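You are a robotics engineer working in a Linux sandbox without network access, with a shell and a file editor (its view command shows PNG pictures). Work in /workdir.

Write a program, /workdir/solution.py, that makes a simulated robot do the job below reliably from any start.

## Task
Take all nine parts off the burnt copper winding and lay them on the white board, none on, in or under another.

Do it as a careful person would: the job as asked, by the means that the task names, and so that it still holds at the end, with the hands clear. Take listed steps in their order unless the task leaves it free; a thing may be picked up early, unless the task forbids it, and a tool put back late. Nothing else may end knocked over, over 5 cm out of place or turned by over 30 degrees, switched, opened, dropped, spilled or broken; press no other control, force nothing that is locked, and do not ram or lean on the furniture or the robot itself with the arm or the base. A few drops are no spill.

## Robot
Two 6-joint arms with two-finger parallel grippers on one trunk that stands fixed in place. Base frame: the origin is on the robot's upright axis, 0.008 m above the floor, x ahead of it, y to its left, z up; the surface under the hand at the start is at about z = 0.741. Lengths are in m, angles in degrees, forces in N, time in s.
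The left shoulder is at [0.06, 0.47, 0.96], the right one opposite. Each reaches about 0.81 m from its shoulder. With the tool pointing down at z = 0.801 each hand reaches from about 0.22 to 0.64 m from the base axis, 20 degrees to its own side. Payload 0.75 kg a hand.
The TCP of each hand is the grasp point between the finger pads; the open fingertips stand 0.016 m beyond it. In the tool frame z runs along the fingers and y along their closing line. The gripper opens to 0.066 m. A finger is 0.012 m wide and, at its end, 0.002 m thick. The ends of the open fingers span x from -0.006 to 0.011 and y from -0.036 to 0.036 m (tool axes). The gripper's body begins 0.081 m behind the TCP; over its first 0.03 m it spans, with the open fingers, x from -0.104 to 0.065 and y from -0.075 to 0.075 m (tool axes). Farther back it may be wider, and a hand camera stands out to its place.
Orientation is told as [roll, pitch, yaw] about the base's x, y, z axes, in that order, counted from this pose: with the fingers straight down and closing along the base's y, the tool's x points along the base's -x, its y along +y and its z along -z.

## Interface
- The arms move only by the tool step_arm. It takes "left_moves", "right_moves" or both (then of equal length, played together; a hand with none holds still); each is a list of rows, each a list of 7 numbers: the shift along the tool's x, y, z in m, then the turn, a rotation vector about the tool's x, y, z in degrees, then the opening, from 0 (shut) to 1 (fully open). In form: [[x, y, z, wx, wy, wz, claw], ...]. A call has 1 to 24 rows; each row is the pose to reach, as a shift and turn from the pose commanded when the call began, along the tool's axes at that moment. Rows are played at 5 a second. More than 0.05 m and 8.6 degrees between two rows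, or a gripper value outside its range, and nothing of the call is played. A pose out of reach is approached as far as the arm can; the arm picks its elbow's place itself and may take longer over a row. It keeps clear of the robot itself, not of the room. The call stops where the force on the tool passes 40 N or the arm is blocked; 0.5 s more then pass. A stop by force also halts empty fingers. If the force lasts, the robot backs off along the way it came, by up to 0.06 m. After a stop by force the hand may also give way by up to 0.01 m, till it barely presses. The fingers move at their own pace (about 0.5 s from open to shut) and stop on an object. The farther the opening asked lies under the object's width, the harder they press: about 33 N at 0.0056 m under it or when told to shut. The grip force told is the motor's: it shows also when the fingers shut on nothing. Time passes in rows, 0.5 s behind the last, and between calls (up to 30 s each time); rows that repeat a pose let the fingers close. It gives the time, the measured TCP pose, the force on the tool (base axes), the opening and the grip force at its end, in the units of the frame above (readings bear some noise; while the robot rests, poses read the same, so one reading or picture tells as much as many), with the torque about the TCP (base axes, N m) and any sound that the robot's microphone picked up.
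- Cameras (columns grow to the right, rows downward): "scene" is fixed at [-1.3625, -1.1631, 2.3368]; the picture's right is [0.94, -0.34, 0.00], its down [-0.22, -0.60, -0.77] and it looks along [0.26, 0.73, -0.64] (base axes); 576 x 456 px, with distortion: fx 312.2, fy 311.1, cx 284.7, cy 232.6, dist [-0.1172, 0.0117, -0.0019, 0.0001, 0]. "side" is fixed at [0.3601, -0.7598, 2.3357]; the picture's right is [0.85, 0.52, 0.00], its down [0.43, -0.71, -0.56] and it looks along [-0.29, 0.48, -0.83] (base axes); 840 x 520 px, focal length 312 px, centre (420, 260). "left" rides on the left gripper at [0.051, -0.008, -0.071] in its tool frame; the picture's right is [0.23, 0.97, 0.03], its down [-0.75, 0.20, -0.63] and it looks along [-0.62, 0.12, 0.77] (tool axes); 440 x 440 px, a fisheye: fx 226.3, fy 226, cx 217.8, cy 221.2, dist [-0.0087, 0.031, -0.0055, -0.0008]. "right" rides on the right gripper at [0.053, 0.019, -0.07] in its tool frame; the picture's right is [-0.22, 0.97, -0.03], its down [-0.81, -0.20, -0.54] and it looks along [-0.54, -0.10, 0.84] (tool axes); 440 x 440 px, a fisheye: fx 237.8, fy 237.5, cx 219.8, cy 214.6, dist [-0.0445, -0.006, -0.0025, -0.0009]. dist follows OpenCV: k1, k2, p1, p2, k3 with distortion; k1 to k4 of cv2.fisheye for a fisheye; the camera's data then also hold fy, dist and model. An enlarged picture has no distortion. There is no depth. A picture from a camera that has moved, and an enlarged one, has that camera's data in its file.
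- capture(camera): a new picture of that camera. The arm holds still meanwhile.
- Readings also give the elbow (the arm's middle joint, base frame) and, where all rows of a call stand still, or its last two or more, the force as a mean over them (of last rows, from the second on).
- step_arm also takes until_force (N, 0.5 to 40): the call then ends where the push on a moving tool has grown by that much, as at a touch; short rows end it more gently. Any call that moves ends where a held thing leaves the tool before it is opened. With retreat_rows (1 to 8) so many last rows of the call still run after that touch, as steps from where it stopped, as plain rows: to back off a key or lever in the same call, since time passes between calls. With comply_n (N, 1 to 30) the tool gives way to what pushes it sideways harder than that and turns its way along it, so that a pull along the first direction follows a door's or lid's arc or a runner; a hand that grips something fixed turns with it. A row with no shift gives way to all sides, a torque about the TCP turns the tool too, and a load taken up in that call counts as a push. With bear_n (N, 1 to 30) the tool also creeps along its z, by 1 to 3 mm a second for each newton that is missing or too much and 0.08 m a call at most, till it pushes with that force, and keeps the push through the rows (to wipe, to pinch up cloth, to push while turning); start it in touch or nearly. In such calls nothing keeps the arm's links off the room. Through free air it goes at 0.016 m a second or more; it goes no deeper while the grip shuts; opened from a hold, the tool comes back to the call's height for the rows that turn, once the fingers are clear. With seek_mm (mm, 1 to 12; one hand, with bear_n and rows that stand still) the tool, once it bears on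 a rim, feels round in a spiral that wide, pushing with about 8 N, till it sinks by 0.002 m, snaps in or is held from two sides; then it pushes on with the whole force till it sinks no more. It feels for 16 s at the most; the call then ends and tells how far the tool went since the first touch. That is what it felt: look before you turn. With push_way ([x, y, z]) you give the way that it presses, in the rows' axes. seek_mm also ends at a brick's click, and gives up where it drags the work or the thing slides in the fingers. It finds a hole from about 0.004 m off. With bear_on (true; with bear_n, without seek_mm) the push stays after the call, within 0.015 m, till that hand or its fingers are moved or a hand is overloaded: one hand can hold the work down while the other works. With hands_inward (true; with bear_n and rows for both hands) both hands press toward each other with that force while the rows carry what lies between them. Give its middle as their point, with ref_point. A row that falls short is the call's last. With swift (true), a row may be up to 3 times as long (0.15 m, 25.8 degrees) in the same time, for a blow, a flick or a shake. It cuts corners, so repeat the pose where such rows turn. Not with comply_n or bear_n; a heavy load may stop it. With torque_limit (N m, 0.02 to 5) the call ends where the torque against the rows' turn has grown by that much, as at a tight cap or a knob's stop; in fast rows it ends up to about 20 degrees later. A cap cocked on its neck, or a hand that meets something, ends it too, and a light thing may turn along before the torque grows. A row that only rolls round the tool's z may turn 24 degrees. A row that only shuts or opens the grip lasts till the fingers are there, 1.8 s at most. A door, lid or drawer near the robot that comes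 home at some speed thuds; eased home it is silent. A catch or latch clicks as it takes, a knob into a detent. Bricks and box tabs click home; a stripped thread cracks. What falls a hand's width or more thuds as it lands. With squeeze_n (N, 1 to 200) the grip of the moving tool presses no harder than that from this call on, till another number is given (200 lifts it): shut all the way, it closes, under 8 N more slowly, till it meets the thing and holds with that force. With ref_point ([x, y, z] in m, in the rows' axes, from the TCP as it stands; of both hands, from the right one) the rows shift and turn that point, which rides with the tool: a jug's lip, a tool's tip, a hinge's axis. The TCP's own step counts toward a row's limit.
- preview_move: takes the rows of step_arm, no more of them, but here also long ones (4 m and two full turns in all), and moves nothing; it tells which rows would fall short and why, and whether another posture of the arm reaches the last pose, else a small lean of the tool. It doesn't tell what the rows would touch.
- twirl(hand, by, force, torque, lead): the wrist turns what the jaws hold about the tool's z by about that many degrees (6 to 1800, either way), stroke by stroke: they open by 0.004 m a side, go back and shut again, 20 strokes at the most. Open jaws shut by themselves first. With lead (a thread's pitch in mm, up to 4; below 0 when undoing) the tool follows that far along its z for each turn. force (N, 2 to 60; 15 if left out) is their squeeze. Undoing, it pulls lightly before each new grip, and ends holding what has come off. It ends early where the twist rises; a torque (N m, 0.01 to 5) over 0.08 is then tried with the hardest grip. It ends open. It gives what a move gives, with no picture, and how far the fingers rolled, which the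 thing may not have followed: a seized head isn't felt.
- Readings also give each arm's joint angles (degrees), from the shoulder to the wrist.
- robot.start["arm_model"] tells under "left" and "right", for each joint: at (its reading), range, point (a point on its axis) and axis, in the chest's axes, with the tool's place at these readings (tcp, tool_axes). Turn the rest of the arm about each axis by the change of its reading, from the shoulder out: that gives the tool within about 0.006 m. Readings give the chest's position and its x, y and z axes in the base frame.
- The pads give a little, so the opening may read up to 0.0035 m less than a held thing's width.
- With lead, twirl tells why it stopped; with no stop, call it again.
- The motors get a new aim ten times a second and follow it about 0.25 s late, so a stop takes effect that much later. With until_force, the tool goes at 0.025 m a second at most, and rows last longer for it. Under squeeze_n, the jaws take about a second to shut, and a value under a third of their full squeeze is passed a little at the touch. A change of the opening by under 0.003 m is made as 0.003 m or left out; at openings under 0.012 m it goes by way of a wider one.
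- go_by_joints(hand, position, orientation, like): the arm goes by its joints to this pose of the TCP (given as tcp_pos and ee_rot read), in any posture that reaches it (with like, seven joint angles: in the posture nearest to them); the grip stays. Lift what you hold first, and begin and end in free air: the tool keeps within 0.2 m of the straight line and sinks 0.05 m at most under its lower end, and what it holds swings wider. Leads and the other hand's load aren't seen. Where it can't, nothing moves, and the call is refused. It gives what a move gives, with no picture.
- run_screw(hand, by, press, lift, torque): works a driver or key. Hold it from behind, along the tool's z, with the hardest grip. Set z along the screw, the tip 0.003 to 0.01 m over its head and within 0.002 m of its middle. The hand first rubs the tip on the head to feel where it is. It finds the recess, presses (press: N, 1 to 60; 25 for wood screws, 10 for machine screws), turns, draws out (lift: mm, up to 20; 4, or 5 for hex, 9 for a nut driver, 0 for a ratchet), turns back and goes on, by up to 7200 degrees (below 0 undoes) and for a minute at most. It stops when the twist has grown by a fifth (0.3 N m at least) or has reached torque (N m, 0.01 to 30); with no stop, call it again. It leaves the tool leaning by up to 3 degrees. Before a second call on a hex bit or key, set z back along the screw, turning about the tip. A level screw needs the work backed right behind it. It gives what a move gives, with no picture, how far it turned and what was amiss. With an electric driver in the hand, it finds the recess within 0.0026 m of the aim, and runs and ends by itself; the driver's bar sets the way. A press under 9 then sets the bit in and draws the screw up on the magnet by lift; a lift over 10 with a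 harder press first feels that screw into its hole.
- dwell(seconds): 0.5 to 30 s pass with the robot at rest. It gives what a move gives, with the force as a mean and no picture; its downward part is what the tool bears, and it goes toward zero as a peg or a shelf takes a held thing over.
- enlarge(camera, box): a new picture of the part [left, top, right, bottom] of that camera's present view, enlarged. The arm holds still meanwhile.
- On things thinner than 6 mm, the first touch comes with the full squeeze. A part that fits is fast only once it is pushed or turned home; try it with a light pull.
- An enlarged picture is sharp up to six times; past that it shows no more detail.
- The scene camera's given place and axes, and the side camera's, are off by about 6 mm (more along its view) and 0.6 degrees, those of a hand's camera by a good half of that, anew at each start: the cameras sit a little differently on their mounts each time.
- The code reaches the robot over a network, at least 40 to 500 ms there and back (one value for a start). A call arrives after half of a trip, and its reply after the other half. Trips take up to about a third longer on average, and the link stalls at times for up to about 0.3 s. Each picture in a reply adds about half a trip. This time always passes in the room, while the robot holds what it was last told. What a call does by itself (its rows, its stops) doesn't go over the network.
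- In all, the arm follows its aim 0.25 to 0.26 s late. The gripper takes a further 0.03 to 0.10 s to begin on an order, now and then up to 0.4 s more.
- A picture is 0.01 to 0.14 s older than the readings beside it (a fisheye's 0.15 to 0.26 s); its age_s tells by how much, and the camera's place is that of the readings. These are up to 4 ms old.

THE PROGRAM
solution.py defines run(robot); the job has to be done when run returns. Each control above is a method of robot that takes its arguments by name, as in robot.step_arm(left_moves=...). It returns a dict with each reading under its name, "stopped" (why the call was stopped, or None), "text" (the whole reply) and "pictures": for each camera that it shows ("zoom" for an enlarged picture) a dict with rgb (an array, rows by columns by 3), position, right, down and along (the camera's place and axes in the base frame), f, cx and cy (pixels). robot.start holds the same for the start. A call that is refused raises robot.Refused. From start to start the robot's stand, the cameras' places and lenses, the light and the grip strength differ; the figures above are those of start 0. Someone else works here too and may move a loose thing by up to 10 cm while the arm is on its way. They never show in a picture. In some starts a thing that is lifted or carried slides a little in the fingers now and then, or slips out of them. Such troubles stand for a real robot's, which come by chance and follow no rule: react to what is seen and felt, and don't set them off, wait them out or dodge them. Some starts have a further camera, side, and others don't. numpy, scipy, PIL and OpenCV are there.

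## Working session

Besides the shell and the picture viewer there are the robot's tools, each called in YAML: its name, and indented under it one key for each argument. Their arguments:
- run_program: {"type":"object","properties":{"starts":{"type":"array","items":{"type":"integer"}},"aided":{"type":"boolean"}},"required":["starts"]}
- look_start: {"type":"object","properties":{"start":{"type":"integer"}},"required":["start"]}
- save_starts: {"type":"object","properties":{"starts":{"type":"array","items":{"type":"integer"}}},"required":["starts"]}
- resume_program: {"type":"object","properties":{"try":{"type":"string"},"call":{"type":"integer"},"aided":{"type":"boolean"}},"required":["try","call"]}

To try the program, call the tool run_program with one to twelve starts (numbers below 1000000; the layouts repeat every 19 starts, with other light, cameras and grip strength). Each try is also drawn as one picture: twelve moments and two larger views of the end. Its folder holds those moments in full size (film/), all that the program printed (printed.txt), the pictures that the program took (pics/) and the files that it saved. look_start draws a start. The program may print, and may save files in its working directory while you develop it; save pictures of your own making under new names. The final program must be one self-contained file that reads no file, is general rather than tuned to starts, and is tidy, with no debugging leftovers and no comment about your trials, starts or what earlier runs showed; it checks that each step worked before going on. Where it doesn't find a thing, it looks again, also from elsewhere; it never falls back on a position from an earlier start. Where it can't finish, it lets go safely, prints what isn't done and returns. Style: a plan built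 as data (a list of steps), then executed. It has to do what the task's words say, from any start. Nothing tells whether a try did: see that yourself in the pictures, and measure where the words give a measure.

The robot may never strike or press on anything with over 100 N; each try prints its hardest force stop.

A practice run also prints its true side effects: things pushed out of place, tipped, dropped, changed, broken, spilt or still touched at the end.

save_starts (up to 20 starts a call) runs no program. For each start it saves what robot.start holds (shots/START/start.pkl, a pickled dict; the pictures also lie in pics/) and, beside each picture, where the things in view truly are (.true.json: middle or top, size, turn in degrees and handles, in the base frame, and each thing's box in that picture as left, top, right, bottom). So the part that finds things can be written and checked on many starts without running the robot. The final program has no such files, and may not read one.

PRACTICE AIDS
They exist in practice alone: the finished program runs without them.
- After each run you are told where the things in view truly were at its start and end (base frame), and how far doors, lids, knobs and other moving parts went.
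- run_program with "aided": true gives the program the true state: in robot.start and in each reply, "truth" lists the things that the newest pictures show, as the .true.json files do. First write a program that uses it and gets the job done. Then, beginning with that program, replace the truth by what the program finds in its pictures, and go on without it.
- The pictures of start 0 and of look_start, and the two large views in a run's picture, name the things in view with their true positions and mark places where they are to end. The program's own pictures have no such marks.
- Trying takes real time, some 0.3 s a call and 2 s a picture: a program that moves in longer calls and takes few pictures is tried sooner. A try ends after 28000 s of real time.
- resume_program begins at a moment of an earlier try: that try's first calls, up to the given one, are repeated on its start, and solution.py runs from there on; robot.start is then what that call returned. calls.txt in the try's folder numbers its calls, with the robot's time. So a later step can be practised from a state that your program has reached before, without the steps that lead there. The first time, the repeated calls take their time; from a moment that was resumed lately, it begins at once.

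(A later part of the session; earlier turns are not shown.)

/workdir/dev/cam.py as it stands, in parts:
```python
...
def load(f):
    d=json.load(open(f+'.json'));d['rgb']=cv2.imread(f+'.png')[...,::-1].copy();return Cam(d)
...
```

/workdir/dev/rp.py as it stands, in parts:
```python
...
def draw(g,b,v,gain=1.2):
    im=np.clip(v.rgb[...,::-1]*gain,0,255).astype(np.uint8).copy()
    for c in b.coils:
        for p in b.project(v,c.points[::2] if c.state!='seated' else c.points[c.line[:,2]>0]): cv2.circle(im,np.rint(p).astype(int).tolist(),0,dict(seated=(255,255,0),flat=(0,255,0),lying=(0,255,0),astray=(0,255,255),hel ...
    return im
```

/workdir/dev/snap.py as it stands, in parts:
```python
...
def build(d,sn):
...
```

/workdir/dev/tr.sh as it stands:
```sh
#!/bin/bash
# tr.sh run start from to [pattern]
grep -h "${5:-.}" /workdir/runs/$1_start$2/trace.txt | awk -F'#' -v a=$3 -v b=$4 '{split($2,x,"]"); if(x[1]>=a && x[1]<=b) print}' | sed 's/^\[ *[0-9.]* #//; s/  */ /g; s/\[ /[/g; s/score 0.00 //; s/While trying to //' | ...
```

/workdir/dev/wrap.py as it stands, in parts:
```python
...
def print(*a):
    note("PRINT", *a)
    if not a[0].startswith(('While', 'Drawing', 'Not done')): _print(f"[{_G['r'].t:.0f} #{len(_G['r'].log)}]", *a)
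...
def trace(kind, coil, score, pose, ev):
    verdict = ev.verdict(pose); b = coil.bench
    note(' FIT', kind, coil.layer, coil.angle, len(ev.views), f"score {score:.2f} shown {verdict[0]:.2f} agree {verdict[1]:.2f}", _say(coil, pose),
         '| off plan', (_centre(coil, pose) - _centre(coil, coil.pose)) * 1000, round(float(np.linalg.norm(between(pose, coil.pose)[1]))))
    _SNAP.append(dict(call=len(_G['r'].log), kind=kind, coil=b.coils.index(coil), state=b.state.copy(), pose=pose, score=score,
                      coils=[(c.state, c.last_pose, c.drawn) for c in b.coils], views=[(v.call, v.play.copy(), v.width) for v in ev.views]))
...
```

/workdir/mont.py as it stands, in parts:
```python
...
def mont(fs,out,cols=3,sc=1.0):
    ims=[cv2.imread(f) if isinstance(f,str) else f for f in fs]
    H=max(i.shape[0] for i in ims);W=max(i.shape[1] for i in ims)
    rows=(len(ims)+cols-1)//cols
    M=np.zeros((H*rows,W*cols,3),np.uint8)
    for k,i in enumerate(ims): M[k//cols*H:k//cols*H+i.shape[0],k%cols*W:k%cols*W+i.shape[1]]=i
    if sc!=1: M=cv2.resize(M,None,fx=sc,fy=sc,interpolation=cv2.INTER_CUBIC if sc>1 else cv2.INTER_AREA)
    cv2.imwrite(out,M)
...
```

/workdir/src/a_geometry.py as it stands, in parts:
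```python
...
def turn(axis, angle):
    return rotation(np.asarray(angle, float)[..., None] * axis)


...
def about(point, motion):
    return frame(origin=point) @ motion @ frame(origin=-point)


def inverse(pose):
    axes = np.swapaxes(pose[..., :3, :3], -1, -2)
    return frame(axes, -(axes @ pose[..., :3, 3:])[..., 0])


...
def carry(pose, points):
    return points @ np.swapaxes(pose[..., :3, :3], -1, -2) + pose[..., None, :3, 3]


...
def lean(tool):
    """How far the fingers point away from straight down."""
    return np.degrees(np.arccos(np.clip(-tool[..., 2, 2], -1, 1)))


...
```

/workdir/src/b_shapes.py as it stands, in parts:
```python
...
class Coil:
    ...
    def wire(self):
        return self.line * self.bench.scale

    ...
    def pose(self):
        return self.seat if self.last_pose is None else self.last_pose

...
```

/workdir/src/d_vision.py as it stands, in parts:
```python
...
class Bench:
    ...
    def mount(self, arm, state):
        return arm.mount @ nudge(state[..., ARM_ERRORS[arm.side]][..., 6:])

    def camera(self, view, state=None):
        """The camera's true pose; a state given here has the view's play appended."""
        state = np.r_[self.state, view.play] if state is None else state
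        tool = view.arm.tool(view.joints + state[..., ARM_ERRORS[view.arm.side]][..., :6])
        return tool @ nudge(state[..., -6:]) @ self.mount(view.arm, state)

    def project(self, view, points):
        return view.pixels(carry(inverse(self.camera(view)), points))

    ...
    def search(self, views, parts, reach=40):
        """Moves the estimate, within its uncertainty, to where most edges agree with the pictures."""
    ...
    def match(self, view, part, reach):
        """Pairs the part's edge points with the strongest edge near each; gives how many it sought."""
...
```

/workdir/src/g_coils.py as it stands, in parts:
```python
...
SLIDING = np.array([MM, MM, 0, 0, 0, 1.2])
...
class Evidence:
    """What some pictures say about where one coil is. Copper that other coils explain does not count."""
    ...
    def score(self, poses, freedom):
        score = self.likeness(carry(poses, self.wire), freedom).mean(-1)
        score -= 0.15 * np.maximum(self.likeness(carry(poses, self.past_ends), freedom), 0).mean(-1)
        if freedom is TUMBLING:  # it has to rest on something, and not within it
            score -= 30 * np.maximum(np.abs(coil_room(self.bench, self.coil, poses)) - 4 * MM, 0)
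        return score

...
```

```bash
cd /workdir && W=170 dev/tr.sh 008 6 215 296 'PLAN\|FIT\|PRINT'; echo; W=170 dev/tr.sh 008 7 385 410 'PLAN\|FIT\|PRINT' | grep -v 'agree 1.00'; echo;  W=170 dev/tr.sh 008 11 57 82
```

```text
219] FIT flat lower 60 2 score 0.57 shown 1.00 agree 1.00 c [393.9 -175.6 752.2] dir 111 tilt 74 face -0.96 | true lower d [0.9 2.4 1.2] yaw 110.0 tilt 73 | off plan [5.4
219] PLAN lower 60 lying close right i 46 depth 16.0 lean 29 beta -10 [30.7 58.4 68.2 27.1 68.7 -96. ] 1.0s
221] FIT near lower 60 1 shown 0.93 agree 1.00 c [392.9 -176. 752.2] dir 113 tilt 74 face -0.96 | true lower d [-0.1 2. 1.2] yaw 110.0 tilt 73 | off plan [-1. -0.4 0. ] 2
238] FIT gone upper 150 1 shown 1.00 agree 0.18 c [638.6 -262.4 754.4] dir -175 tilt 90 face 1.00 | true upper d [2.6 23.6 1.4] yaw -11.0 tilt 89 | off plan [0. 0. 0.] 0
238] FIT flat lower 60 2 score -0.56 shown 1.00 agree 0.40 c [654.9 -166.2 776.7] dir 8 tilt 128 face 0.79 | true lower d [-9.1 61.8 3.7] yaw 7.0 tilt 127 | off plan [11.
238] FIT wide lower 60 2 score 0.50 shown 1.00 agree 1.00 c [662. -220.9 776.7] dir 6 tilt 128 face 0.79 | true lower d [-2. 7.1 3.7] yaw 7.0 tilt 127 | off plan [18.1 -5
238] PLAN lower 60 lying close right i 6 depth 16.0 lean 35 beta 40 [11. 72.5 39.4 35.4 59.9 16. ] 0.4s
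240] FIT near lower 60 1 shown 0.80 agree 1.00 c [663.7 -222.2 776.7] dir 8 tilt 128 face 0.79 | true lower d [-0.3 5.8 3.7] yaw 7.0 tilt 127 | off plan [1.7 -1.3 0. ] 2
255] FIT flat upper 150 4 score 0.66 shown 1.00 agree 1.00 c [639.8 -279.6 755. ] dir 170 tilt 90 face 1.00 | true upper d [3.8 6.4 2. ] yaw -11.0 tilt 89 | off plan [1.2
257] FIT flat lower 60 2 score 0.56 shown 0.98 agree 1.00 c [664.7 -262. 776.4] dir 3 tilt 128 face 0.79 | true lower d [-0.3 8. 3.4] yaw 1.0 tilt 125 | off plan [-1.4 -0
257] PLAN upper 270 lying close right i 32 depth 8.0 lean 29 beta -20 [0.7 69.7 45.8 26.8 76.1 -117. ] 0.7s
259] FIT near upper 270 1 shown 0.77 agree 1.00 c [647.7 -356.5 754.4] dir -175 tilt 90 face 1.00 | true upper d [4.7 7.5 1.4] yaw 4.0 tilt 89 | off plan [0. 0.4 0. ] 0
273] FIT flat upper 270 2 score 0.55 shown 1.00 agree 1.00 c [617.8 -177.9 755.1] dir -177 tilt 90 face 1.00 | true upper d [2.8 7.1 2.1] yaw 3.0 tilt 89 | off plan [-3.3
273] PLAN upper 150 lying close right i 30 depth 10.5 lean 10 beta -10 [18.2 64.1 52.8 8.2 59.8 -67.8] 0.6s
275] FIT near upper 150 1 shown 0.72 agree 1.00 c [638.5 -279.9 755. ] dir 170 tilt 90 face 1.00 | true upper d [2.5 6.1 2. ] yaw -11.0 tilt 89 | off plan [-1.3 -0.3 0. ]
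293] FIT flat upper 150 2 score 0.55 shown 1.00 agree 1.00 c [656.2 -358.1 754.4] dir -175 tilt 90 face 1.00 | true upper d [4.2 7.9 1.4] yaw 5.0 tilt 89 | off plan [0.6 
293] PRINT tidy the board: the coils do not yet lie well.
293] PLAN lower 300 seated left i 30 depth 16.0 lean 30 beta 0 [-39.8 55.7 48.7 -12.9 45.3 -65.5] 0.3s

402] PRINT check the board: not all coils lay well, so the board needs another look.
408] FIT near upper 90 3 shown 1.00 agree 0.99 c [570.3 -187.9 769.9] dir 175 tilt 90 face 1.00 | true upper d [2.3 1.1 4.9] yaw -4.0 tilt 89 | off plan [-2.1 -0.1 0. ] 0
408] PRINT All nine coils lie apart on the board.

57] look right True {'stator': 0, 'board': 36} play [0.1 0.4 0.5 -0.1 0.3 -0.3] 0.2s
57] FIT near upper 270 1 shown 0.85 agree 1.00 c [389.4 -117.2 764.4] dir 147 tilt 87 face -1.00 | true upper d [-2.6 -3.2 1.4] yaw 148.0 tilt 87 | off plan [1.4 -1. 0. ]
58] pick.slide r 4 p [377 -129 799] e [-1.1 1.3 2.1] F [-0.6, -0.4, 4.8] w 30.0 
59] pick.settle r 1 p [377 -129 798] e [-1.2 1.4 0.8] F [2.4, 2.4, 4.1] w 30.0 
60] pick.settle r 1 p [378 -130 797] e [-0.2 0.2 0.2] F [-10.1, -9.3, 1.7] w 30.0 
61] pick.slide r 5 p [377 -130 772] e [0.3 -0.5 -0. ] F [4.0, 4.0, 9.4] w 29.6 
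62] pick.set_opening r 2 p [378 -129 772] e [0.4 -0.1 -0. ] F [-3.1, -3.1, 5.4] w 7.8 
63] pick.slide r 7 p [378 -130 824] e [0.1 -0.5 -3.3] F [-0.3, -0.9, -8.9] w 7.8 
63] LAY cost -5.4 rows 7 lean 3 drop 0 [551.4 -323.4 764.7] face -1.0 [21.5 57.1 64. -4.6 54. -157.4]
64] lay.go r 24 p [429 -160 826] e [-129.9 128.4 -1.7] F [5.7, 5.4, 0.7] w 0.0 stopped in row 12 (right hand): the held thing left the tool; the commanded pose is now the
64] PRINT tidy the board: stopped in row 12 (right hand): the held thing left the tool; the commanded pose is now the measured one.
65] recover.set_opening r 2 p [430 -161 826] e [0.4 -0.7 0.2] F [5.2, 3.4, 0.9] w 22.0 
66] go r 9 p [440 -167 973] e [-2.3 0.4 1. ] F [0.0, 0.3, -6.9] w 65.7 
67] look right True {'stator': 27, 'board': 64} play [-0.4 -0.3 1. 0. 0.2 -0.2] 0.2s
68] go r 15 p [456 -207 956] e [0. -1.2 1.8] F [17.4, 7.2, 0.0] w 65.7 
69] look right True {'stator': 59, 'board': 30} play [-1.1 -0.1 1.1 0. -0.3 -0.2] 0.2s
69] FIT flat upper 270 2 score -0.20 shown 1.00 agree 0.49 c [441.1 -161.7 764.7] dir -160 tilt 87 face -1.00 | true upper d [-4.9 14.3 1.7] yaw 165.0 tilt 87 | off plan 
69] FIT wide upper 270 2 score 0.56 shown 1.00 agree 1.00 c [442.2 -177.6 764.7] dir 164 tilt 87 face -1.00 | true upper d [-3.8 -1.6 1.7] yaw 165.0 tilt 87 | off plan [2
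69] PLAN upper 270 lying close right i 14 depth 8.0 lean 3 beta 0 [36.3 49.6 78.8 -0.5 51.2 48.9] 0.3s
70] pick.go r 18 p [441 -194 824] e [-0.9 0.5 1.6] F [0.3, -0.7, 3.5] w 29.7 
71] look right True {'board': 24} play [0.3 0.4 0.8 -0.2 0.2 -0.1] 0.2s
71] FIT near upper 270 1 shown 0.85 agree 1.00 c [443.1 -178.3 764.7] dir 163 tilt 87 face -1.00 | true upper d [-2.9 -2.3 1.7] yaw 165.0 tilt 87 | off plan [0.9 -0.7 0. 
72] pick.slide r 4 p [441 -195 799] e [-0.6 -0.3 1.2] F [2.9, 1.1, 4.9] w 29.7 
73] pick.slide r 5 p [440 -194 776] e [-0.4 -0.1 2.9] F [2.7, 1.4, 4.8] w 29.7 
74] pick.settle r 1 p [440 -194 773] e [0.2 0.2 0. ] F [-10.7, -9.8, 5.3] w 29.4 
75] pick.set_opening r 2 p [440 -194 773] e [0.5 0.9 -0.1] F [-10.7, -9.1, 3.9] w 7.8 
76] pick.slide r 7 p [439 -194 826] e [-1.3 1.2 -2.1] F [-0.7, -0.9, -9.3] w 7.8 
76] LAY cost -5.4 rows 7 lean 3 drop 0 [551.7 -322.9 764.9] face -1.0 [21.5 57.1 63.9 -4.6 54.1 -157.3]
77] lay.go r 24 p [517 -247 827] e [-42.7 40.8 -1.4] F [-7.4, -2.6, 0.9] w 7.8 
78] lay.go r 15 p [558 -288 825] e [-1.3 0.4 -2.7] F [-12.4, -4.1, 1.8] w 7.8 
79] look right True {'stator': 3, 'board': 43} play [-1.4 -0.4 1.4 -0.1 -0.2 -0.2] 0.2s
80] lay.slide r 4 p [560 -290 791] e [-0.7 -1.6 -2.4] F [0.5, 1.5, 4.4] w 7.8 
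81] lay.settle r 1 p [560 -288 790] e [-0.4 -0.5 -2.7] F [13.3, 5.6, -4.7] w 7.8 
82] lay.settle r 1 p [560 -288 791] e [-0.5 0.3 -2.6] F [2.5, 0.4, -7.2] w 7.8 
```

```bash
cd /workdir && W=150 dev/tr.sh 008 6 222 236; cat > dev/t17.py <<'E'
from snap import *
def centre(c,pose): w=c.wire;return carry(pose,((w.min(0)+w.max(0))/2)[None])[0]
for d in sorted(glob.glob(f'runs/{sys.argv[1]}*')):
    o=[]
    for sn in pickle.load(open(d+'/held.pkl','rb'))[:20]:
        b,c,V=build(d,sn);v=V[0]
        tool=b.camera(v)@inverse(b.mount(v.arm,b.state));pose=tool@inverse(sn['grip'])
        T=min([t for t in v.truth if 'coil' in t['name']],key=lambda t:np.linalg.norm(centre(c,pose)-t['centre']))
        o.append(f"{sn['call']}{c.layer[0]}{'c' if sn['close'] else ''}:{np.linalg.norm(centre(c,pose)-T['centre'])*1000:.0f}/{T['tilt']-(180-lean(pose)):.0f}")
    print(d[-7:],' '.join(o))
E
python dev/t17.py 008
```

```text
222] pick.slide r 4 p [420 -170 785] e [-2.6 0.3 -1.6] F [4.7, 2.2, 4.5] w 30.0 
223] pick.settle r 1 p [422 -171 785] e [-0.1 -1. -1.3] F [-14.0, -7.4, 2.3] w 30.0 
224] pick.slide r 5 p [412 -163 765] e [-0.5 -0.7 0.7] F [8.7, 2.9, 5.3] w 29.7 
225] pick.set_opening r 2 p [410 -163 764] e [-1.7 -0.5 -0.5] F [6.0, 2.0, 4.0] w 5.2 
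226] pick.slide r 7 p [411 -163 816] e [-1.4 -0.1 -3.3] F [-2.7, -0.7, -8.5] w 8.1 
226] LAY cost 2.1 rows 7 lean 29 drop 0 [643.9 -167.3 752.4] face -1.0 [23.3 70.3 43.9 7.1 38.5 12.5]
227] lay.go r 24 p [653 -200 813] e [-2.1 -1.6 -5.6] F [-20.8, -9.6, 2.8] w 7.0 
228] look right False {} play [0. 0. 0. 0. 0. 0.] 0.2s
229] lay.slide r 4 p [651 -194 779] e [-3.9 3.5 -3.2] F [-8.2, -1.9, 4.8] w 5.8 
230] lay.settle r 1 p [653 -201 775] e [-1.3 -3. -6.7] F [22.4, 9.6, -6.5] w 5.6 
231] lay.settle r 1 p [655 -200 779] e [0.4 -2.1 -2.9] F [-4.4, -3.1, -7.1] w 5.6 
232] lay.slide r 3 p [657 -197 770] e [2.2 1. 5.6] F [-15.5, -7.1, 5.2] w 5.4 
233] lay.set_opening r 2 p [657 -196 769] e [2.6 1.9 4.9] F [-23.4, -9.5, 4.0] w 22.4 
234] lay.slide r 5 p [637 -214 806] e [2.2 -2.3 -1.9] F [20.0, 9.6, -6.0] w 22.4 
235] go r 19 p [604 -205 908] e [1.8 -2.1 -0.4] F [-2.1, -1.2, -8.0] w 66.0 
236] look right True {'stator': 23, 'board': 77} play [-0.9 -0.1 1.2 -0. -0.1 0.1] 0.2s
start10 44u:4/-3 65uc:9/-1 86u:5/-2 106uc:6/2 127u:6/1 146uc:6/-0 167u:8/-0 188uc:7/-0 208l:7/1 228lc:7/-0 248l:3/-2 267lc:2/-1 285l:6/1 306lc:6/-1 324l:7/-1 343lc:4/-2 362l:6/1
start11 44u:3/-0 79uc:11/0 101u:8/-1 121uc:5/-1 142u:6/-0 161uc:10/-0 183u:4/-4 204uc:4/-0 224l:5/1 244lc:10/-1 264l:4/-1 282lc:7/-1 303l:3/-1 322lc:7/-3 341l:4/1 364lc:6/-1 386l:3/1
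start13 45u:7/-1 68uc:2/-1 89u:6/-1 107uc:2/-0 130u:5/-0 150uc:9/-6 170u:2/-0 192uc:3/-0 212l:4/1 234lc:4/-0 255l:3/1 274lc:4/0 293l:6/1 313lc:6/-1 332l:8/1 353lc:9/-2 377l:5/1
start14 44u:5/-1 65uc:6/-0 84u:7/-0 114uc:7/-1 135u:5/-1 156uc:10/-10 177u:6/-2 197uc:5/0 216l:3/0 235lc:6/0 259l:7/1 280lc:4/0 300l:5/-4 321lc:6/2 339l:2/2 357lc:5/-1 378l:5/1
start15 43u:10/-3 66uc:5/-0 86u:4/-1 105uc:10/-1 126u:3/-1 159uc:6/-4 179u:9/-2 196uc:10/1 218l:5/-3 239lc:6/-1 259l:9/1 278lc:10/-1 297l:9/-3 318lc:10/-1 338l:4/1 358lc:9/-1 379l:6/1
_start2 46u:7/-1 66uc:2/-0 86u:2/-1 107uc:2/-0 130u:2/1 151uc:4/2 172u:8/0 189uc:3/-1 207l:3/1 226lc:4/-1 246l:5/-0 267lc:5/-1 287l:2/1 309lc:5/-1 328l:2/1 350lc:5/-0 371l:1/1
_start6 45u:2/-1 65uc:15/-13 85u:5/-3 102uc:6/-0 122u:5/-0 145uc:15/-14 168u:3/-5 190uc:18/-18 208l:3/0 228lc:56/33 249lc:7/-1 265uc:10/-0 283uc:10/-0 305l:4/-0 325lc:8/-4 347l:3/0 367lc:5/-0 389l:4/-0 411l:7/-1
_start7 46u:8/0 66uc:6/0 88u:7/-0 108uc:7/-1 131u:4/2 151uc:5/0 173u:10/0 193uc:8/-0 215l:6/0 235lc:5/-0 256l:11/-0 275lc:8/-1 295l:8/1 314lc:9/-3 336l:5/2 356lc:4/1 379l:9/1
_start8 44u:9/-3 67uc:5/0 87u:8/-0 108uc:6/-0 127u:7/0 150uc:3/1 169u:5/-1 193uc:5/-0 212l:3/1 234lc:2/-0 254l:5/1 277lc:10/0 297l:7/-3 319lc:5/2 339l:3/0 360lc:9/-1 379l:5/-2
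_start9 43u:16/-0 63uc:15/-0 83u:19/-5 104uc:10/1 123u:12/0 144uc:16/-1 166u:12/0 189uc:12/-1 209l:9/0 230lc:10/0 252l:18/0 274lc:13/0 292l:60/-20 299l:67/-16 306l:66/-15 313l:67/-15 320l:67/-15 327l:67/-16 334l:68/-16 341l:67/-16
```

```bash
cd /workdir && cat > dev/t18.py <<'E'
from snap import *
ims=[]
for a in sys.argv[2:]:
    s,call=map(int,a.split(':'));d=f'runs/{sys.argv[1]}_start{s}'
    sn=[x for x in pickle.load(open(d+'/held.pkl','rb')) if x['call']==call][0]
    b,c,V=build(d,sn);v=V[0]
    tool=b.camera(v)@inverse(b.mount(v.arm,b.state));c.last_pose=tool@inverse(sn['grip'])
    ims.append(draw(globals(),b,v))
    m=cv2.cvtColor(((v.copper>0)*v.free*200+70*(1-v.free)).astype(np.uint8),cv2.COLOR_GRAY2BGR)
    for p in b.project(v,c.points): cv2.circle(m,np.rint(p).astype(int).tolist(),1,(0,0,255),-1)
    ims.append(m)
mont([cv2.resize(i,None,fx=.7,fy=.7,interpolation=cv2.INTER_AREA) for i in ims],'tmp/m.png',6)
E
python dev/t18.py 008 9:292 6:228 6:190 9:83 9:252 7:256 10:228 11:142 13:150 14:259 15:297 2:309
```

```text
(no output)
```

View /workdir/tmp/m.png

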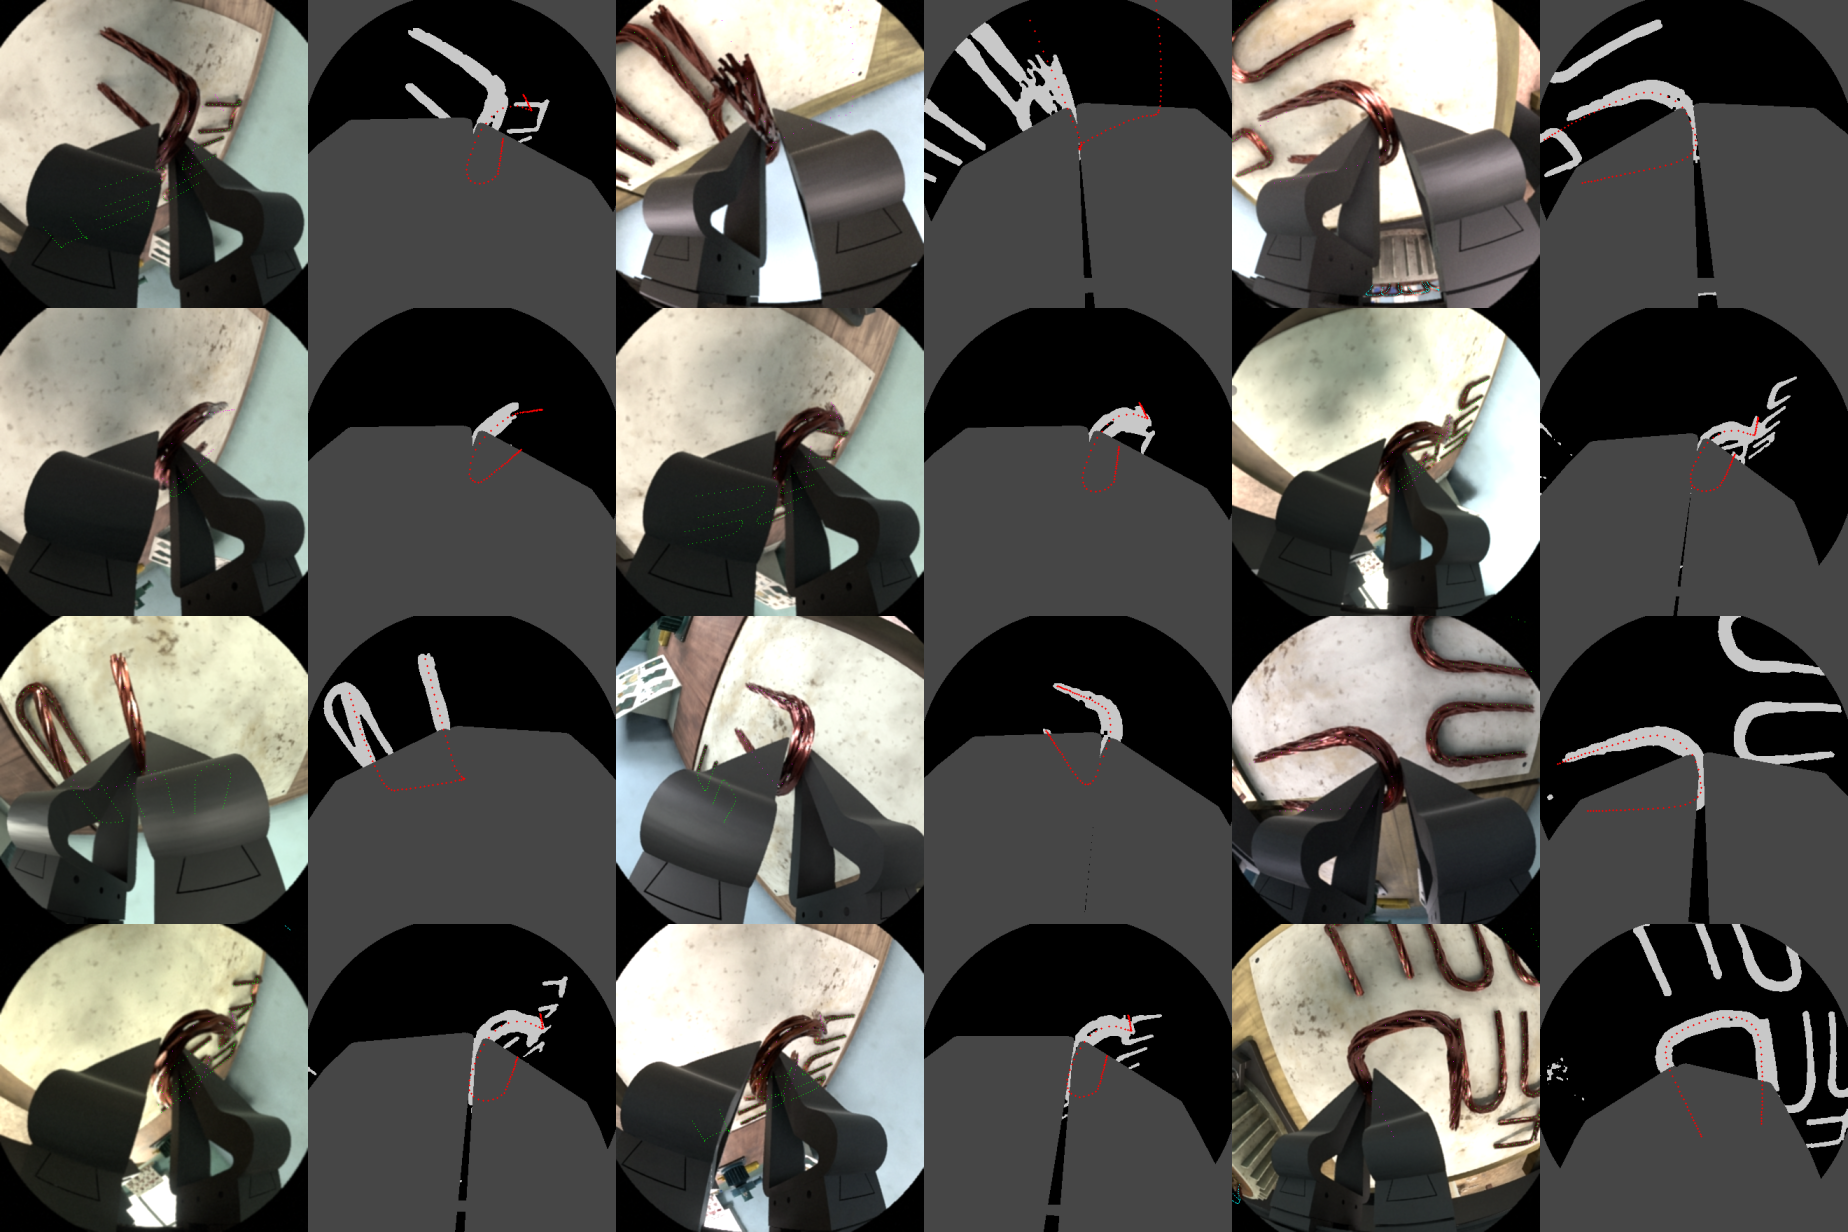

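```bash
cd /workdir && W=150 dev/tr.sh 008 7 390 403 'FIT'; python - <<'E'
import re,glob,numpy as np
A=[];B=[]
for f in glob.glob('runs/00[78]*/trace.txt'):
    first=True
    for l in open(f):
        if 'lay.go' in l: k=0
        m=re.search(r'lay.slide . (\d+) p \[.*?\] e \[(.*?)\]',l)
        if m:
            e=np.array(m[2].split(),float);k+=1
            if k==1:A.append(e[2])
            if k==2:B.append(e[2])
print(np.sort(A)[-40:],np.sort(B)[-45:],len(A))
E
cat > dev/t19.py <<'E'
from snap import *
def centre(c,pose): w=c.wire;return carry(pose,((w.min(0)+w.max(0))/2)[None])[0]
for d in sorted(glob.glob(f'runs/{sys.argv[1]}*')):
    o=[]
    for sn in pickle.load(open(d+'/held.pkl','rb'))[:15 if d[-1]=='9' else 99]:
        b,c,V=build(d,sn);v=V[0]
        tool=b.camera(v)@inverse(b.mount(v.arm,b.state));pose=tool@inverse(sn['grip'])
        i=sn['index'];rolls=np.arange(-120,121,4)
        poses=pose@about(c.wire[i],turn(c.tangents[i],rolls))
        ev=Evidence(b,c,V);s=ev.score(poses,SLIDING)
        low=carry(pose,c.wire)[:,2].min()-carry(poses,c.wire)[...,2].min(-1)
        hang=low>0.025
        k=np.argmax(np.where(hang,s,-9));near=s[np.abs(rolls)<=16].max()
        o.append(f"{sn['call']}{c.layer[0]}{'c' if sn['close'] else ''}:{near:.2f}/{s[k]:.2f}"+(f"@{rolls[k]}<<<" if s[k]>near else ''))
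    print(d[-7:],' '.join(o))
E
python dev/t19.py 008
```

```text
391] FIT flat lower 240 2 score 0.55 shown 1.00 agree 1.00 c [317.7 -154.1 767.3] dir 86 tilt 74 face -0.96 | true lower d [1.7 1.9 5.3] yaw 87.0 tilt
398] FIT near upper 270 3 shown 0.56 agree 1.00 c [565.9 -359.1 765.5] dir -3 tilt 87 face -1.00 | true upper d [-0.1 1.9 3.5] yaw -3.0 tilt 87 | off 
398] FIT near upper 210 3 shown 1.00 agree 1.00 c [566.8 -272.6 767.8] dir 177 tilt 90 face 1.00 | true upper d [3.8 1.4 2.8] yaw -3.0 tilt 89 | off p
398] FIT near upper 150 3 shown 1.00 agree 1.00 c [420.5 -346.5 768.2] dir -3 tilt 90 face 1.00 | true upper d [-1.5 3.5 3.2] yaw 178.0 tilt 89 | off 
398] FIT near upper 90 3 shown 1.00 agree 1.00 c [572.4 -187.9 769.9] dir 175 tilt 90 face 1.00 | true upper d [4.4 1.1 4.9] yaw -4.0 tilt 89 | off pl
398] FIT near lower 60 3 shown 1.00 agree 1.00 c [433.8 -257.4 766.8] dir -6 tilt 74 face -0.96 | true lower d [-0.2 3.6 4.8] yaw -5.0 tilt 73 | off p
398] FIT near lower 300 3 shown 0.82 agree 1.00 c [308.1 -320.5 766.6] dir -95 tilt 74 face -0.96 | true lower d [1.1 6.5 4.6] yaw -93.0 tilt 73 | off
398] FIT near lower 120 3 shown 1.00 agree 1.00 c [439.8 -169.4 766.6] dir 177 tilt 74 face -0.96 | true lower d [5.8 2.6 4.6] yaw 178.0 tilt 73 | off
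398] FIT near lower 180 3 shown 1.00 agree 1.00 c [593.6 -109.5 767.9] dir -2 tilt 74 face -0.96 | true lower d [1.6 1.5 5.9] yaw -3.0 tilt 73 | off p
398] FIT near lower 240 3 shown 1.00 agree 1.00 c [318.8 -153.6 767.3] dir 87 tilt 74 face -0.96 | true lower d [2.8 2.4 5.3] yaw 87.0 tilt 73 | off p
400] FIT flat upper 270 4 score 0.29 shown 0.56 agree 1.00 c [564. -358.9 767.2] dir -4 tilt 87 face -1.00 | true upper d [-2. 2.1 5.2] yaw -3.0 tilt 
400] FIT wide upper 270 4 score 0.29 shown 0.56 agree 1.00 c [564. -358.9 767.2] dir -4 tilt 87 face -1.00 | true upper d [-2. 2.1 5.2] yaw -3.0 tilt 
400] FIT free upper 270 4 score 0.17 shown 0.52 agree 1.00 c [565.8 -354.6 781.5] dir 2 tilt 70 face -0.94 | true upper d [-0.2 6.4 19.5] yaw -3.0 til
402] FIT flat upper 270 5 score 0.51 shown 1.00 agree 1.00 c [564.7 -358.9 766.9] dir -3 tilt 87 face -1.00 | true upper d [-1.3 2.1 4.9] yaw -3.0 til
[ 1.3  1.3  1.3  1.4  1.4  1.5  1.5  1.8  1.9  1.9  2.   2.   2.   2.1
  2.2  2.4  2.5  3.2  4.3  4.5  4.7  4.8  4.9  5.1  5.2  5.5  5.6  6.
  6.2  6.2  6.4  6.4  6.4  6.7  6.7  7.1  7.2  7.2  7.3 25.8] [ 7.1  7.2  7.3  7.3  7.6  7.7  7.7  8.   8.   8.   8.1  8.3  8.4  8.6
  9.   9.2  9.7  9.7  9.9  9.9 11.  11.  12.2 43.1 43.2 43.4 43.6 43.8
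 44.1 44.3 44.4 44.4 44.8 45.3 45.4 45.5 45.5 45.6 45.6 45.7 45.9 46.
 46.  46.2 46.2] 362
start10 44u:0.04/0.03 65uc:0.17/0.07 86u:0.04/0.03 106uc:0.19/0.06 127u:0.16/0.16 146uc:0.20/0.14 167u:0.15/0.02 188uc:0.17/0.20@80<<< 208l:0.13/0.10 228lc:0.16/0.16 248l:0.14/-0.05 267lc:0.19/0.03 285l:0.16/0.11 306lc:0.16/0.15 324l:0.16/0.11 343lc:0.15/0.15 362l:0.09/-0.20
start11 44u:0.04/-0.09 79uc:0.19/0.05 101u:0.21/-0.16 121uc:0.21/-0.00 142u:0.18/0.14 161uc:0.22/0.04 183u:0.05/-0.03 204uc:0.20/0.04 224l:0.17/-0.05 244lc:0.15/0.18@80<<< 264l:0.04/0.02 282lc:0.17/-0.03 303l:0.06/0.02 322lc:0.20/-0.02 341l:0.14/0.06 364lc:0.16/0.15 386l:0.14/-0.02
start13 45u:0.17/-0.04 68uc:0.19/0.05 89u:0.18/-0.00 107uc:0.20/0.12 130u:0.16/0.07 150uc:0.23/0.16 170u:0.10/-0.08 192uc:0.16/0.10 212l:0.15/-0.02 234lc:0.15/0.09 255l:0.17/-0.00 274lc:0.18/-0.05 293l:0.15/-0.07 313lc:0.15/0.09 332l:0.10/-0.07 353lc:0.17/0.07 377l:0.13/0.06
start14 44u:-0.01/-0.05 65uc:0.19/0.20@104<<< 84u:0.24/-0.06 114uc:0.22/0.05 135u:0.20/0.03 156uc:0.17/0.14 177u:0.07/-0.05 197uc:0.19/0.13 216l:0.13/-0.02 235lc:0.16/0.22@108<<< 259l:0.07/-0.05 280lc:0.18/0.01 300l:0.17/0.02 321lc:0.18/0.17 339l:0.16/0.02 357lc:0.13/0.15@76<<< 378l:0.18/-0.06
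start15 43u:0.07/-0.05 66uc:0.21/0.06 86u:0.19/-0.14 105uc:0.15/-0.03 126u:0.14/0.11 159uc:0.21/-0.01 179u:0.02/-0.08 196uc:0.16/-0.04 218l:0.12/-0.01 239lc:0.11/0.15@80<<< 259l:0.06/-0.09 278lc:0.16/-0.00 297l:0.07/-0.04 318lc:0.19/0.01 338l:0.19/0.11 358lc:0.13/0.13@100<<< 379l:0.10/-0.05
_start2 46u:0.20/-0.15 66uc:0.24/-0.05 86u:0.25/-0.14 107uc:0.18/-0.04 130u:0.25/-0.18 151uc:0.16/-0.04 172u:0.09/-0.17 189uc:0.16/-0.03 207l:0.19/-0.17 226lc:0.17/0.07 246l:0.03/-0.17 267lc:0.17/0.00 287l:0.17/-0.18 309lc:0.19/-0.04 328l:0.14/-0.15 350lc:0.16/0.14 371l:0.18/-0.25
_start6 45u:0.21/-0.12 65uc:0.20/0.18 85u:0.25/0.01 102uc:0.19/0.12 122u:0.22/-0.03 145uc:0.21/0.19 168u:0.23/-0.19 190uc:0.21/0.21 208l:0.10/-0.16 228lc:-0.13/0.07@112<<< 249lc:0.17/0.06 265uc:0.21/-0.08 283uc:0.19/0.04 305l:0.05/-0.01 325lc:0.21/0.02 347l:0.12/-0.01 367lc:0.16/0.02 389l:0.20/-0.02 411l:0.17/-0.11
_start7 46u:0.06/-0.13 66uc:0.19/0.10 88u:0.24/-0.09 108uc:0.22/0.15 131u:0.21/-0.16 151uc:0.22/0.13 173u:0.07/-0.07 193uc:0.22/0.14 215l:0.18/-0.13 235lc:0.12/0.15@80<<< 256l:0.10/-0.09 275lc:0.19/0.04 295l:0.17/-0.13 314lc:0.20/0.04 336l:0.13/-0.11 356lc:0.14/0.21@88<<< 379l:0.09/-0.15
_start8 44u:0.12/-0.22 67uc:0.17/0.10 87u:0.03/-0.16 108uc:0.16/-0.02 127u:0.05/-0.13 150uc:0.23/0.21 169u:0.20/-0.09 193uc:0.16/0.20@76<<< 212l:0.17/-0.06 234lc:0.14/0.16@44<<< 254l:0.07/-0.09 277lc:0.09/-0.08 297l:0.07/-0.09 319lc:0.16/-0.08 339l:0.14/-0.16 360lc:0.09/-0.16 379l:0.14/-0.14
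_start9 43u:0.07/-0.11 63uc:0.18/0.08 83u:0.01/-0.03 104uc:0.18/0.09 123u:0.20/-0.18 144uc:0.22/0.01 166u:0.17/-0.11 189uc:0.15/0.23@76<<< 209l:0.14/0.01 230lc:0.20/0.22@96<<< 252l:0.06/-0.10 274lc:0.21/-0.03 292l:0.02/0.12@36<<< 299l:-0.17/0.10@48<<< 306l:0.01/0.07@48<<<
```

```bash
cd /workdir && python - <<'E'
import pickle,glob,re,collections
C=collections.Counter();ex={}
for f in glob.glob('runs/*/log.pkl'):
    try: st,log=pickle.load(open(f,'rb'))
    except Exception: continue
    for n,k,r in log:
        if n!='step_arm':continue
        for l in r['text'].split('\n'):
            if re.match(r'(t|left_\w+|right_\w+|chest \w+|left_joint angles|right_joint angles):',l):continue
            key=re.sub(r'[-\d.]+','#',l)[:260];C[key]+=1;ex[key]=f
for k,v in C.most_common(30):print(v,k,ex[k][5:16])
E
cat src/e_find.py
```

```text
4699 right joints allow a turn about the tool's z of: [#, #] 008_start9/
3140 left joints allow a turn about the tool's z of: [#, #] 008_start9/
781 head pan, tilt: [#, #] 008_start9/
733 left_mean force: [#, #, #] 008_start9/
733 right_mean force: [#, #, #] 008_start9/
482 stops so far: #, the hardest at # N 008_start9/
171 heard: pop 008_start9/
24 stopped in row # (left hand): the force on the tool passed its limit at # N (the readings are from after the stop); the commanded pose is now the measured one 008_start9/
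3 stopped in row # (right hand): the held thing left the tool; the commanded pose is now the measured one 008_start15
2 stopped in row # (right hand): the force on the tool passed its limit at # N (the readings are from after the stop); the commanded pose is now the measured one 005_start0/

# ---------------------------------------------------------------- finding the stator and the board

def from_above(bench, view, z, cell):
    """The plane at height z in front of the robot: its points, their pixels, and which are in sight."""
    x, y = np.meshgrid(np.arange(0.0, 0.95, cell), np.arange(-0.8, 0.8, cell), indexing="ij")
    points = np.stack([x, y, np.full_like(x, z)], -1)
    seen = cv2.erode(bench.in_sight(view, points).astype(np.uint8), np.ones((5, 5)))
    return points, bench.project(view, points), seen


def brightening(image, seen, gain):
    """The image's slope along x and y, with strong edges all counting alike."""
    slope = np.stack(np.gradient(np.log(cv2.GaussianBlur(image, (0, 0), 1.0) + 10)), -1)
    strength = np.tanh(gain * np.linalg.norm(slope, axis=-1)) * seen
    return (unit(slope) * strength[..., None]).astype(np.float32)


def mean_along(field, points, weights, cell):
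    """For each cell, the mean of the field times the weights at these offsets from the cell."""
    cells = np.rint(points[:, :2] / cell).astype(int)
    half = np.abs(cells).max()
    kernel = np.zeros((2 * half + 1, 2 * half + 1), np.float32)
    np.add.at(kernel, tuple((cells + half).T), weights / len(cells))
    return cv2.filter2D(field, -1, kernel, borderType=cv2.BORDER_CONSTANT)


def edge_score(slope, points, bright, cell):
    return sum(mean_along(slope[..., i], points, bright[:, i], cell) for i in (0, 1))


def spot_stator(bench, view, cell=0.003):
    """The best candidate for a bright rim round copper: its score, and x, y, yaw and scale."""
    points, pixels, seen = from_above(bench, view, bench.state[TABLE] + 0.95 * HEIGHT, cell)
    slope = brightening(sample(view.rgb, pixels)[..., 1:].mean(-1), seen, 10)
    red, yellow = view.hues()
    copper = (np.clip(sample(red - 0.35 * yellow, pixels) / 0.25 - 0.8, 0, 1) * seen).astype(np.float32)
    ring, candidates = polar(1, np.arange(0, 360, 3.0)), []
    for scale in np.arange(0.72, 1.2, 0.02):
        score = edge_score(slope, CORE * scale * ring, ring, cell)
        score *= np.minimum(mean_along(copper, 0.8 * CORE * scale * ring, 4.0, cell), 1)
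        candidates.append((score.max(), scale, *points.reshape(-1, 3)[score.argmax()]))
    score, scale, *centre = max(candidates)
    heads = np.vstack([carry(turn(Z, coil.angle), coil.line[coil.line[:, 2] > 0.01] + LEG_PLANE * X)
                       for coil in bench.coils])
    yaws = np.arange(-180, 180, 2.0)
    pixels = bench.project(view, carry(shift(*centre) @ turn(Z, yaws), scale * heads))
    weight = sample(view.free, pixels, cv2.INTER_NEAREST) + 1e-6
    redness = (sample(cv2.GaussianBlur(np.clip(red, 0, 0.7), (0, 0), 1.5), pixels) * weight).sum(1) / weight.sum(1)
    return score, (centre[0], centre[1], yaws[redness.argmax()], scale)


def spot_board(bench, view, cell=0.006):
    """The best candidate for a white rectangle of the board's size: its score, and x, y and yaw."""
    points, pixels, seen = from_above(bench, view, bench.state[TABLE] + BOARD_THICKNESS, cell)
    white = sample(view.rgb, pixels).min(-1)
    slope = cv2.GaussianBlur(brightening(white, seen, 8), (0, 0), 1.5)
    white = (np.clip(white / np.percentile(white, 97), 0, 1) ** 2 * seen).astype(np.float32)
    size = np.r_[2 * bench.board_half, 0]
    inside = np.stack(grid(np.linspace(-0.45, 0.45, 12), np.linspace(-0.45, 0.45, 12), 0), 1)
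    candidates = []
    for yaw in np.arange(-45, 46, 3.0):
        outline, bright, area = (carry(turn(Z, yaw), p)
                                 for p in (BOARD_EDGES.point * size, BOARD_EDGES.bright, inside * size))
        score = edge_score(slope, outline, bright, cell) * mean_along(white, area, 1.0, cell)
        candidates.append((score.max(), *points.reshape(-1, 3)[score.argmax(), :2], yaw))
    score, *values = max(candidates)
    return score, values


def orient(bench, views):
    """Turns the stator by whole slots to where its square plate and the coils' heads fit best."""
    yaws = bench.state[STATOR_YAW] + np.arange(0, 360, 15)
    reds, scores = [np.clip(view.hues()[0], 0, 0.9) for view in views], []
    for yaw in yaws:
        bench.guess(STATOR_YAW, yaw)
        plate, heads = [0], [0]
        for view, red in zip(views, reds):
            chosen = np.intersect1d(bench.visible_edges(view, "stator"), PLATE_EDGES)
            if len(chosen):
                plate += list(view.profiles("stator", chosen, bench.in_camera(view, "stator")[0], 3)[2].max(1))
            pixels = bench.project(view, bench.copper())
            heads += list(sample(red, pixels)[sample(view.free, pixels, cv2.INTER_NEAREST) > 0])
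        scores.append(np.tanh(3 * np.array(plate)).mean() + 3 * np.mean(heads))
    bench.guess(STATOR_YAW, yaws[np.argmax(scores)])
    for view in views:
        view.matches.pop("stator", None)


def recognise(bench, views):
    """Finds the fingers, the stator and the board in these pictures; tells whether it did."""
    bench.forget()
    for view in views:
        view.matches, view.play = {}, np.zeros(6)
    for arm in bench.arms:
        bench.align([view for view in views if view.arm is arm], ["fingers"])
    for part, spot, indices in (("stator", spot_stator, [STATOR_X, STATOR_Y, STATOR_YAW, SCALE]),
                                ("board", spot_board, [BOARD_X, BOARD_Y, BOARD_YAW])):
        candidates = sorted(((*spot(bench, view), view) for view in views), key=lambda c: -c[0])
        bench.found.append(part)
        for _, values, view in candidates:
            bench.guess(indices, values)
            if len(bench.visible_edges(view, part)) > 50 and bench.align([view], [part]):
                break
        else:
            return False
    orient(bench, [view for view in views if bench.align([view], bench.found)])
    views = sorted(views, key=lambda view: -len(bench.visible_edges(view, "stator")))
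    return sum(bench.align([view], bench.found) for view in views) >= max(3, len(views) / 2)
```

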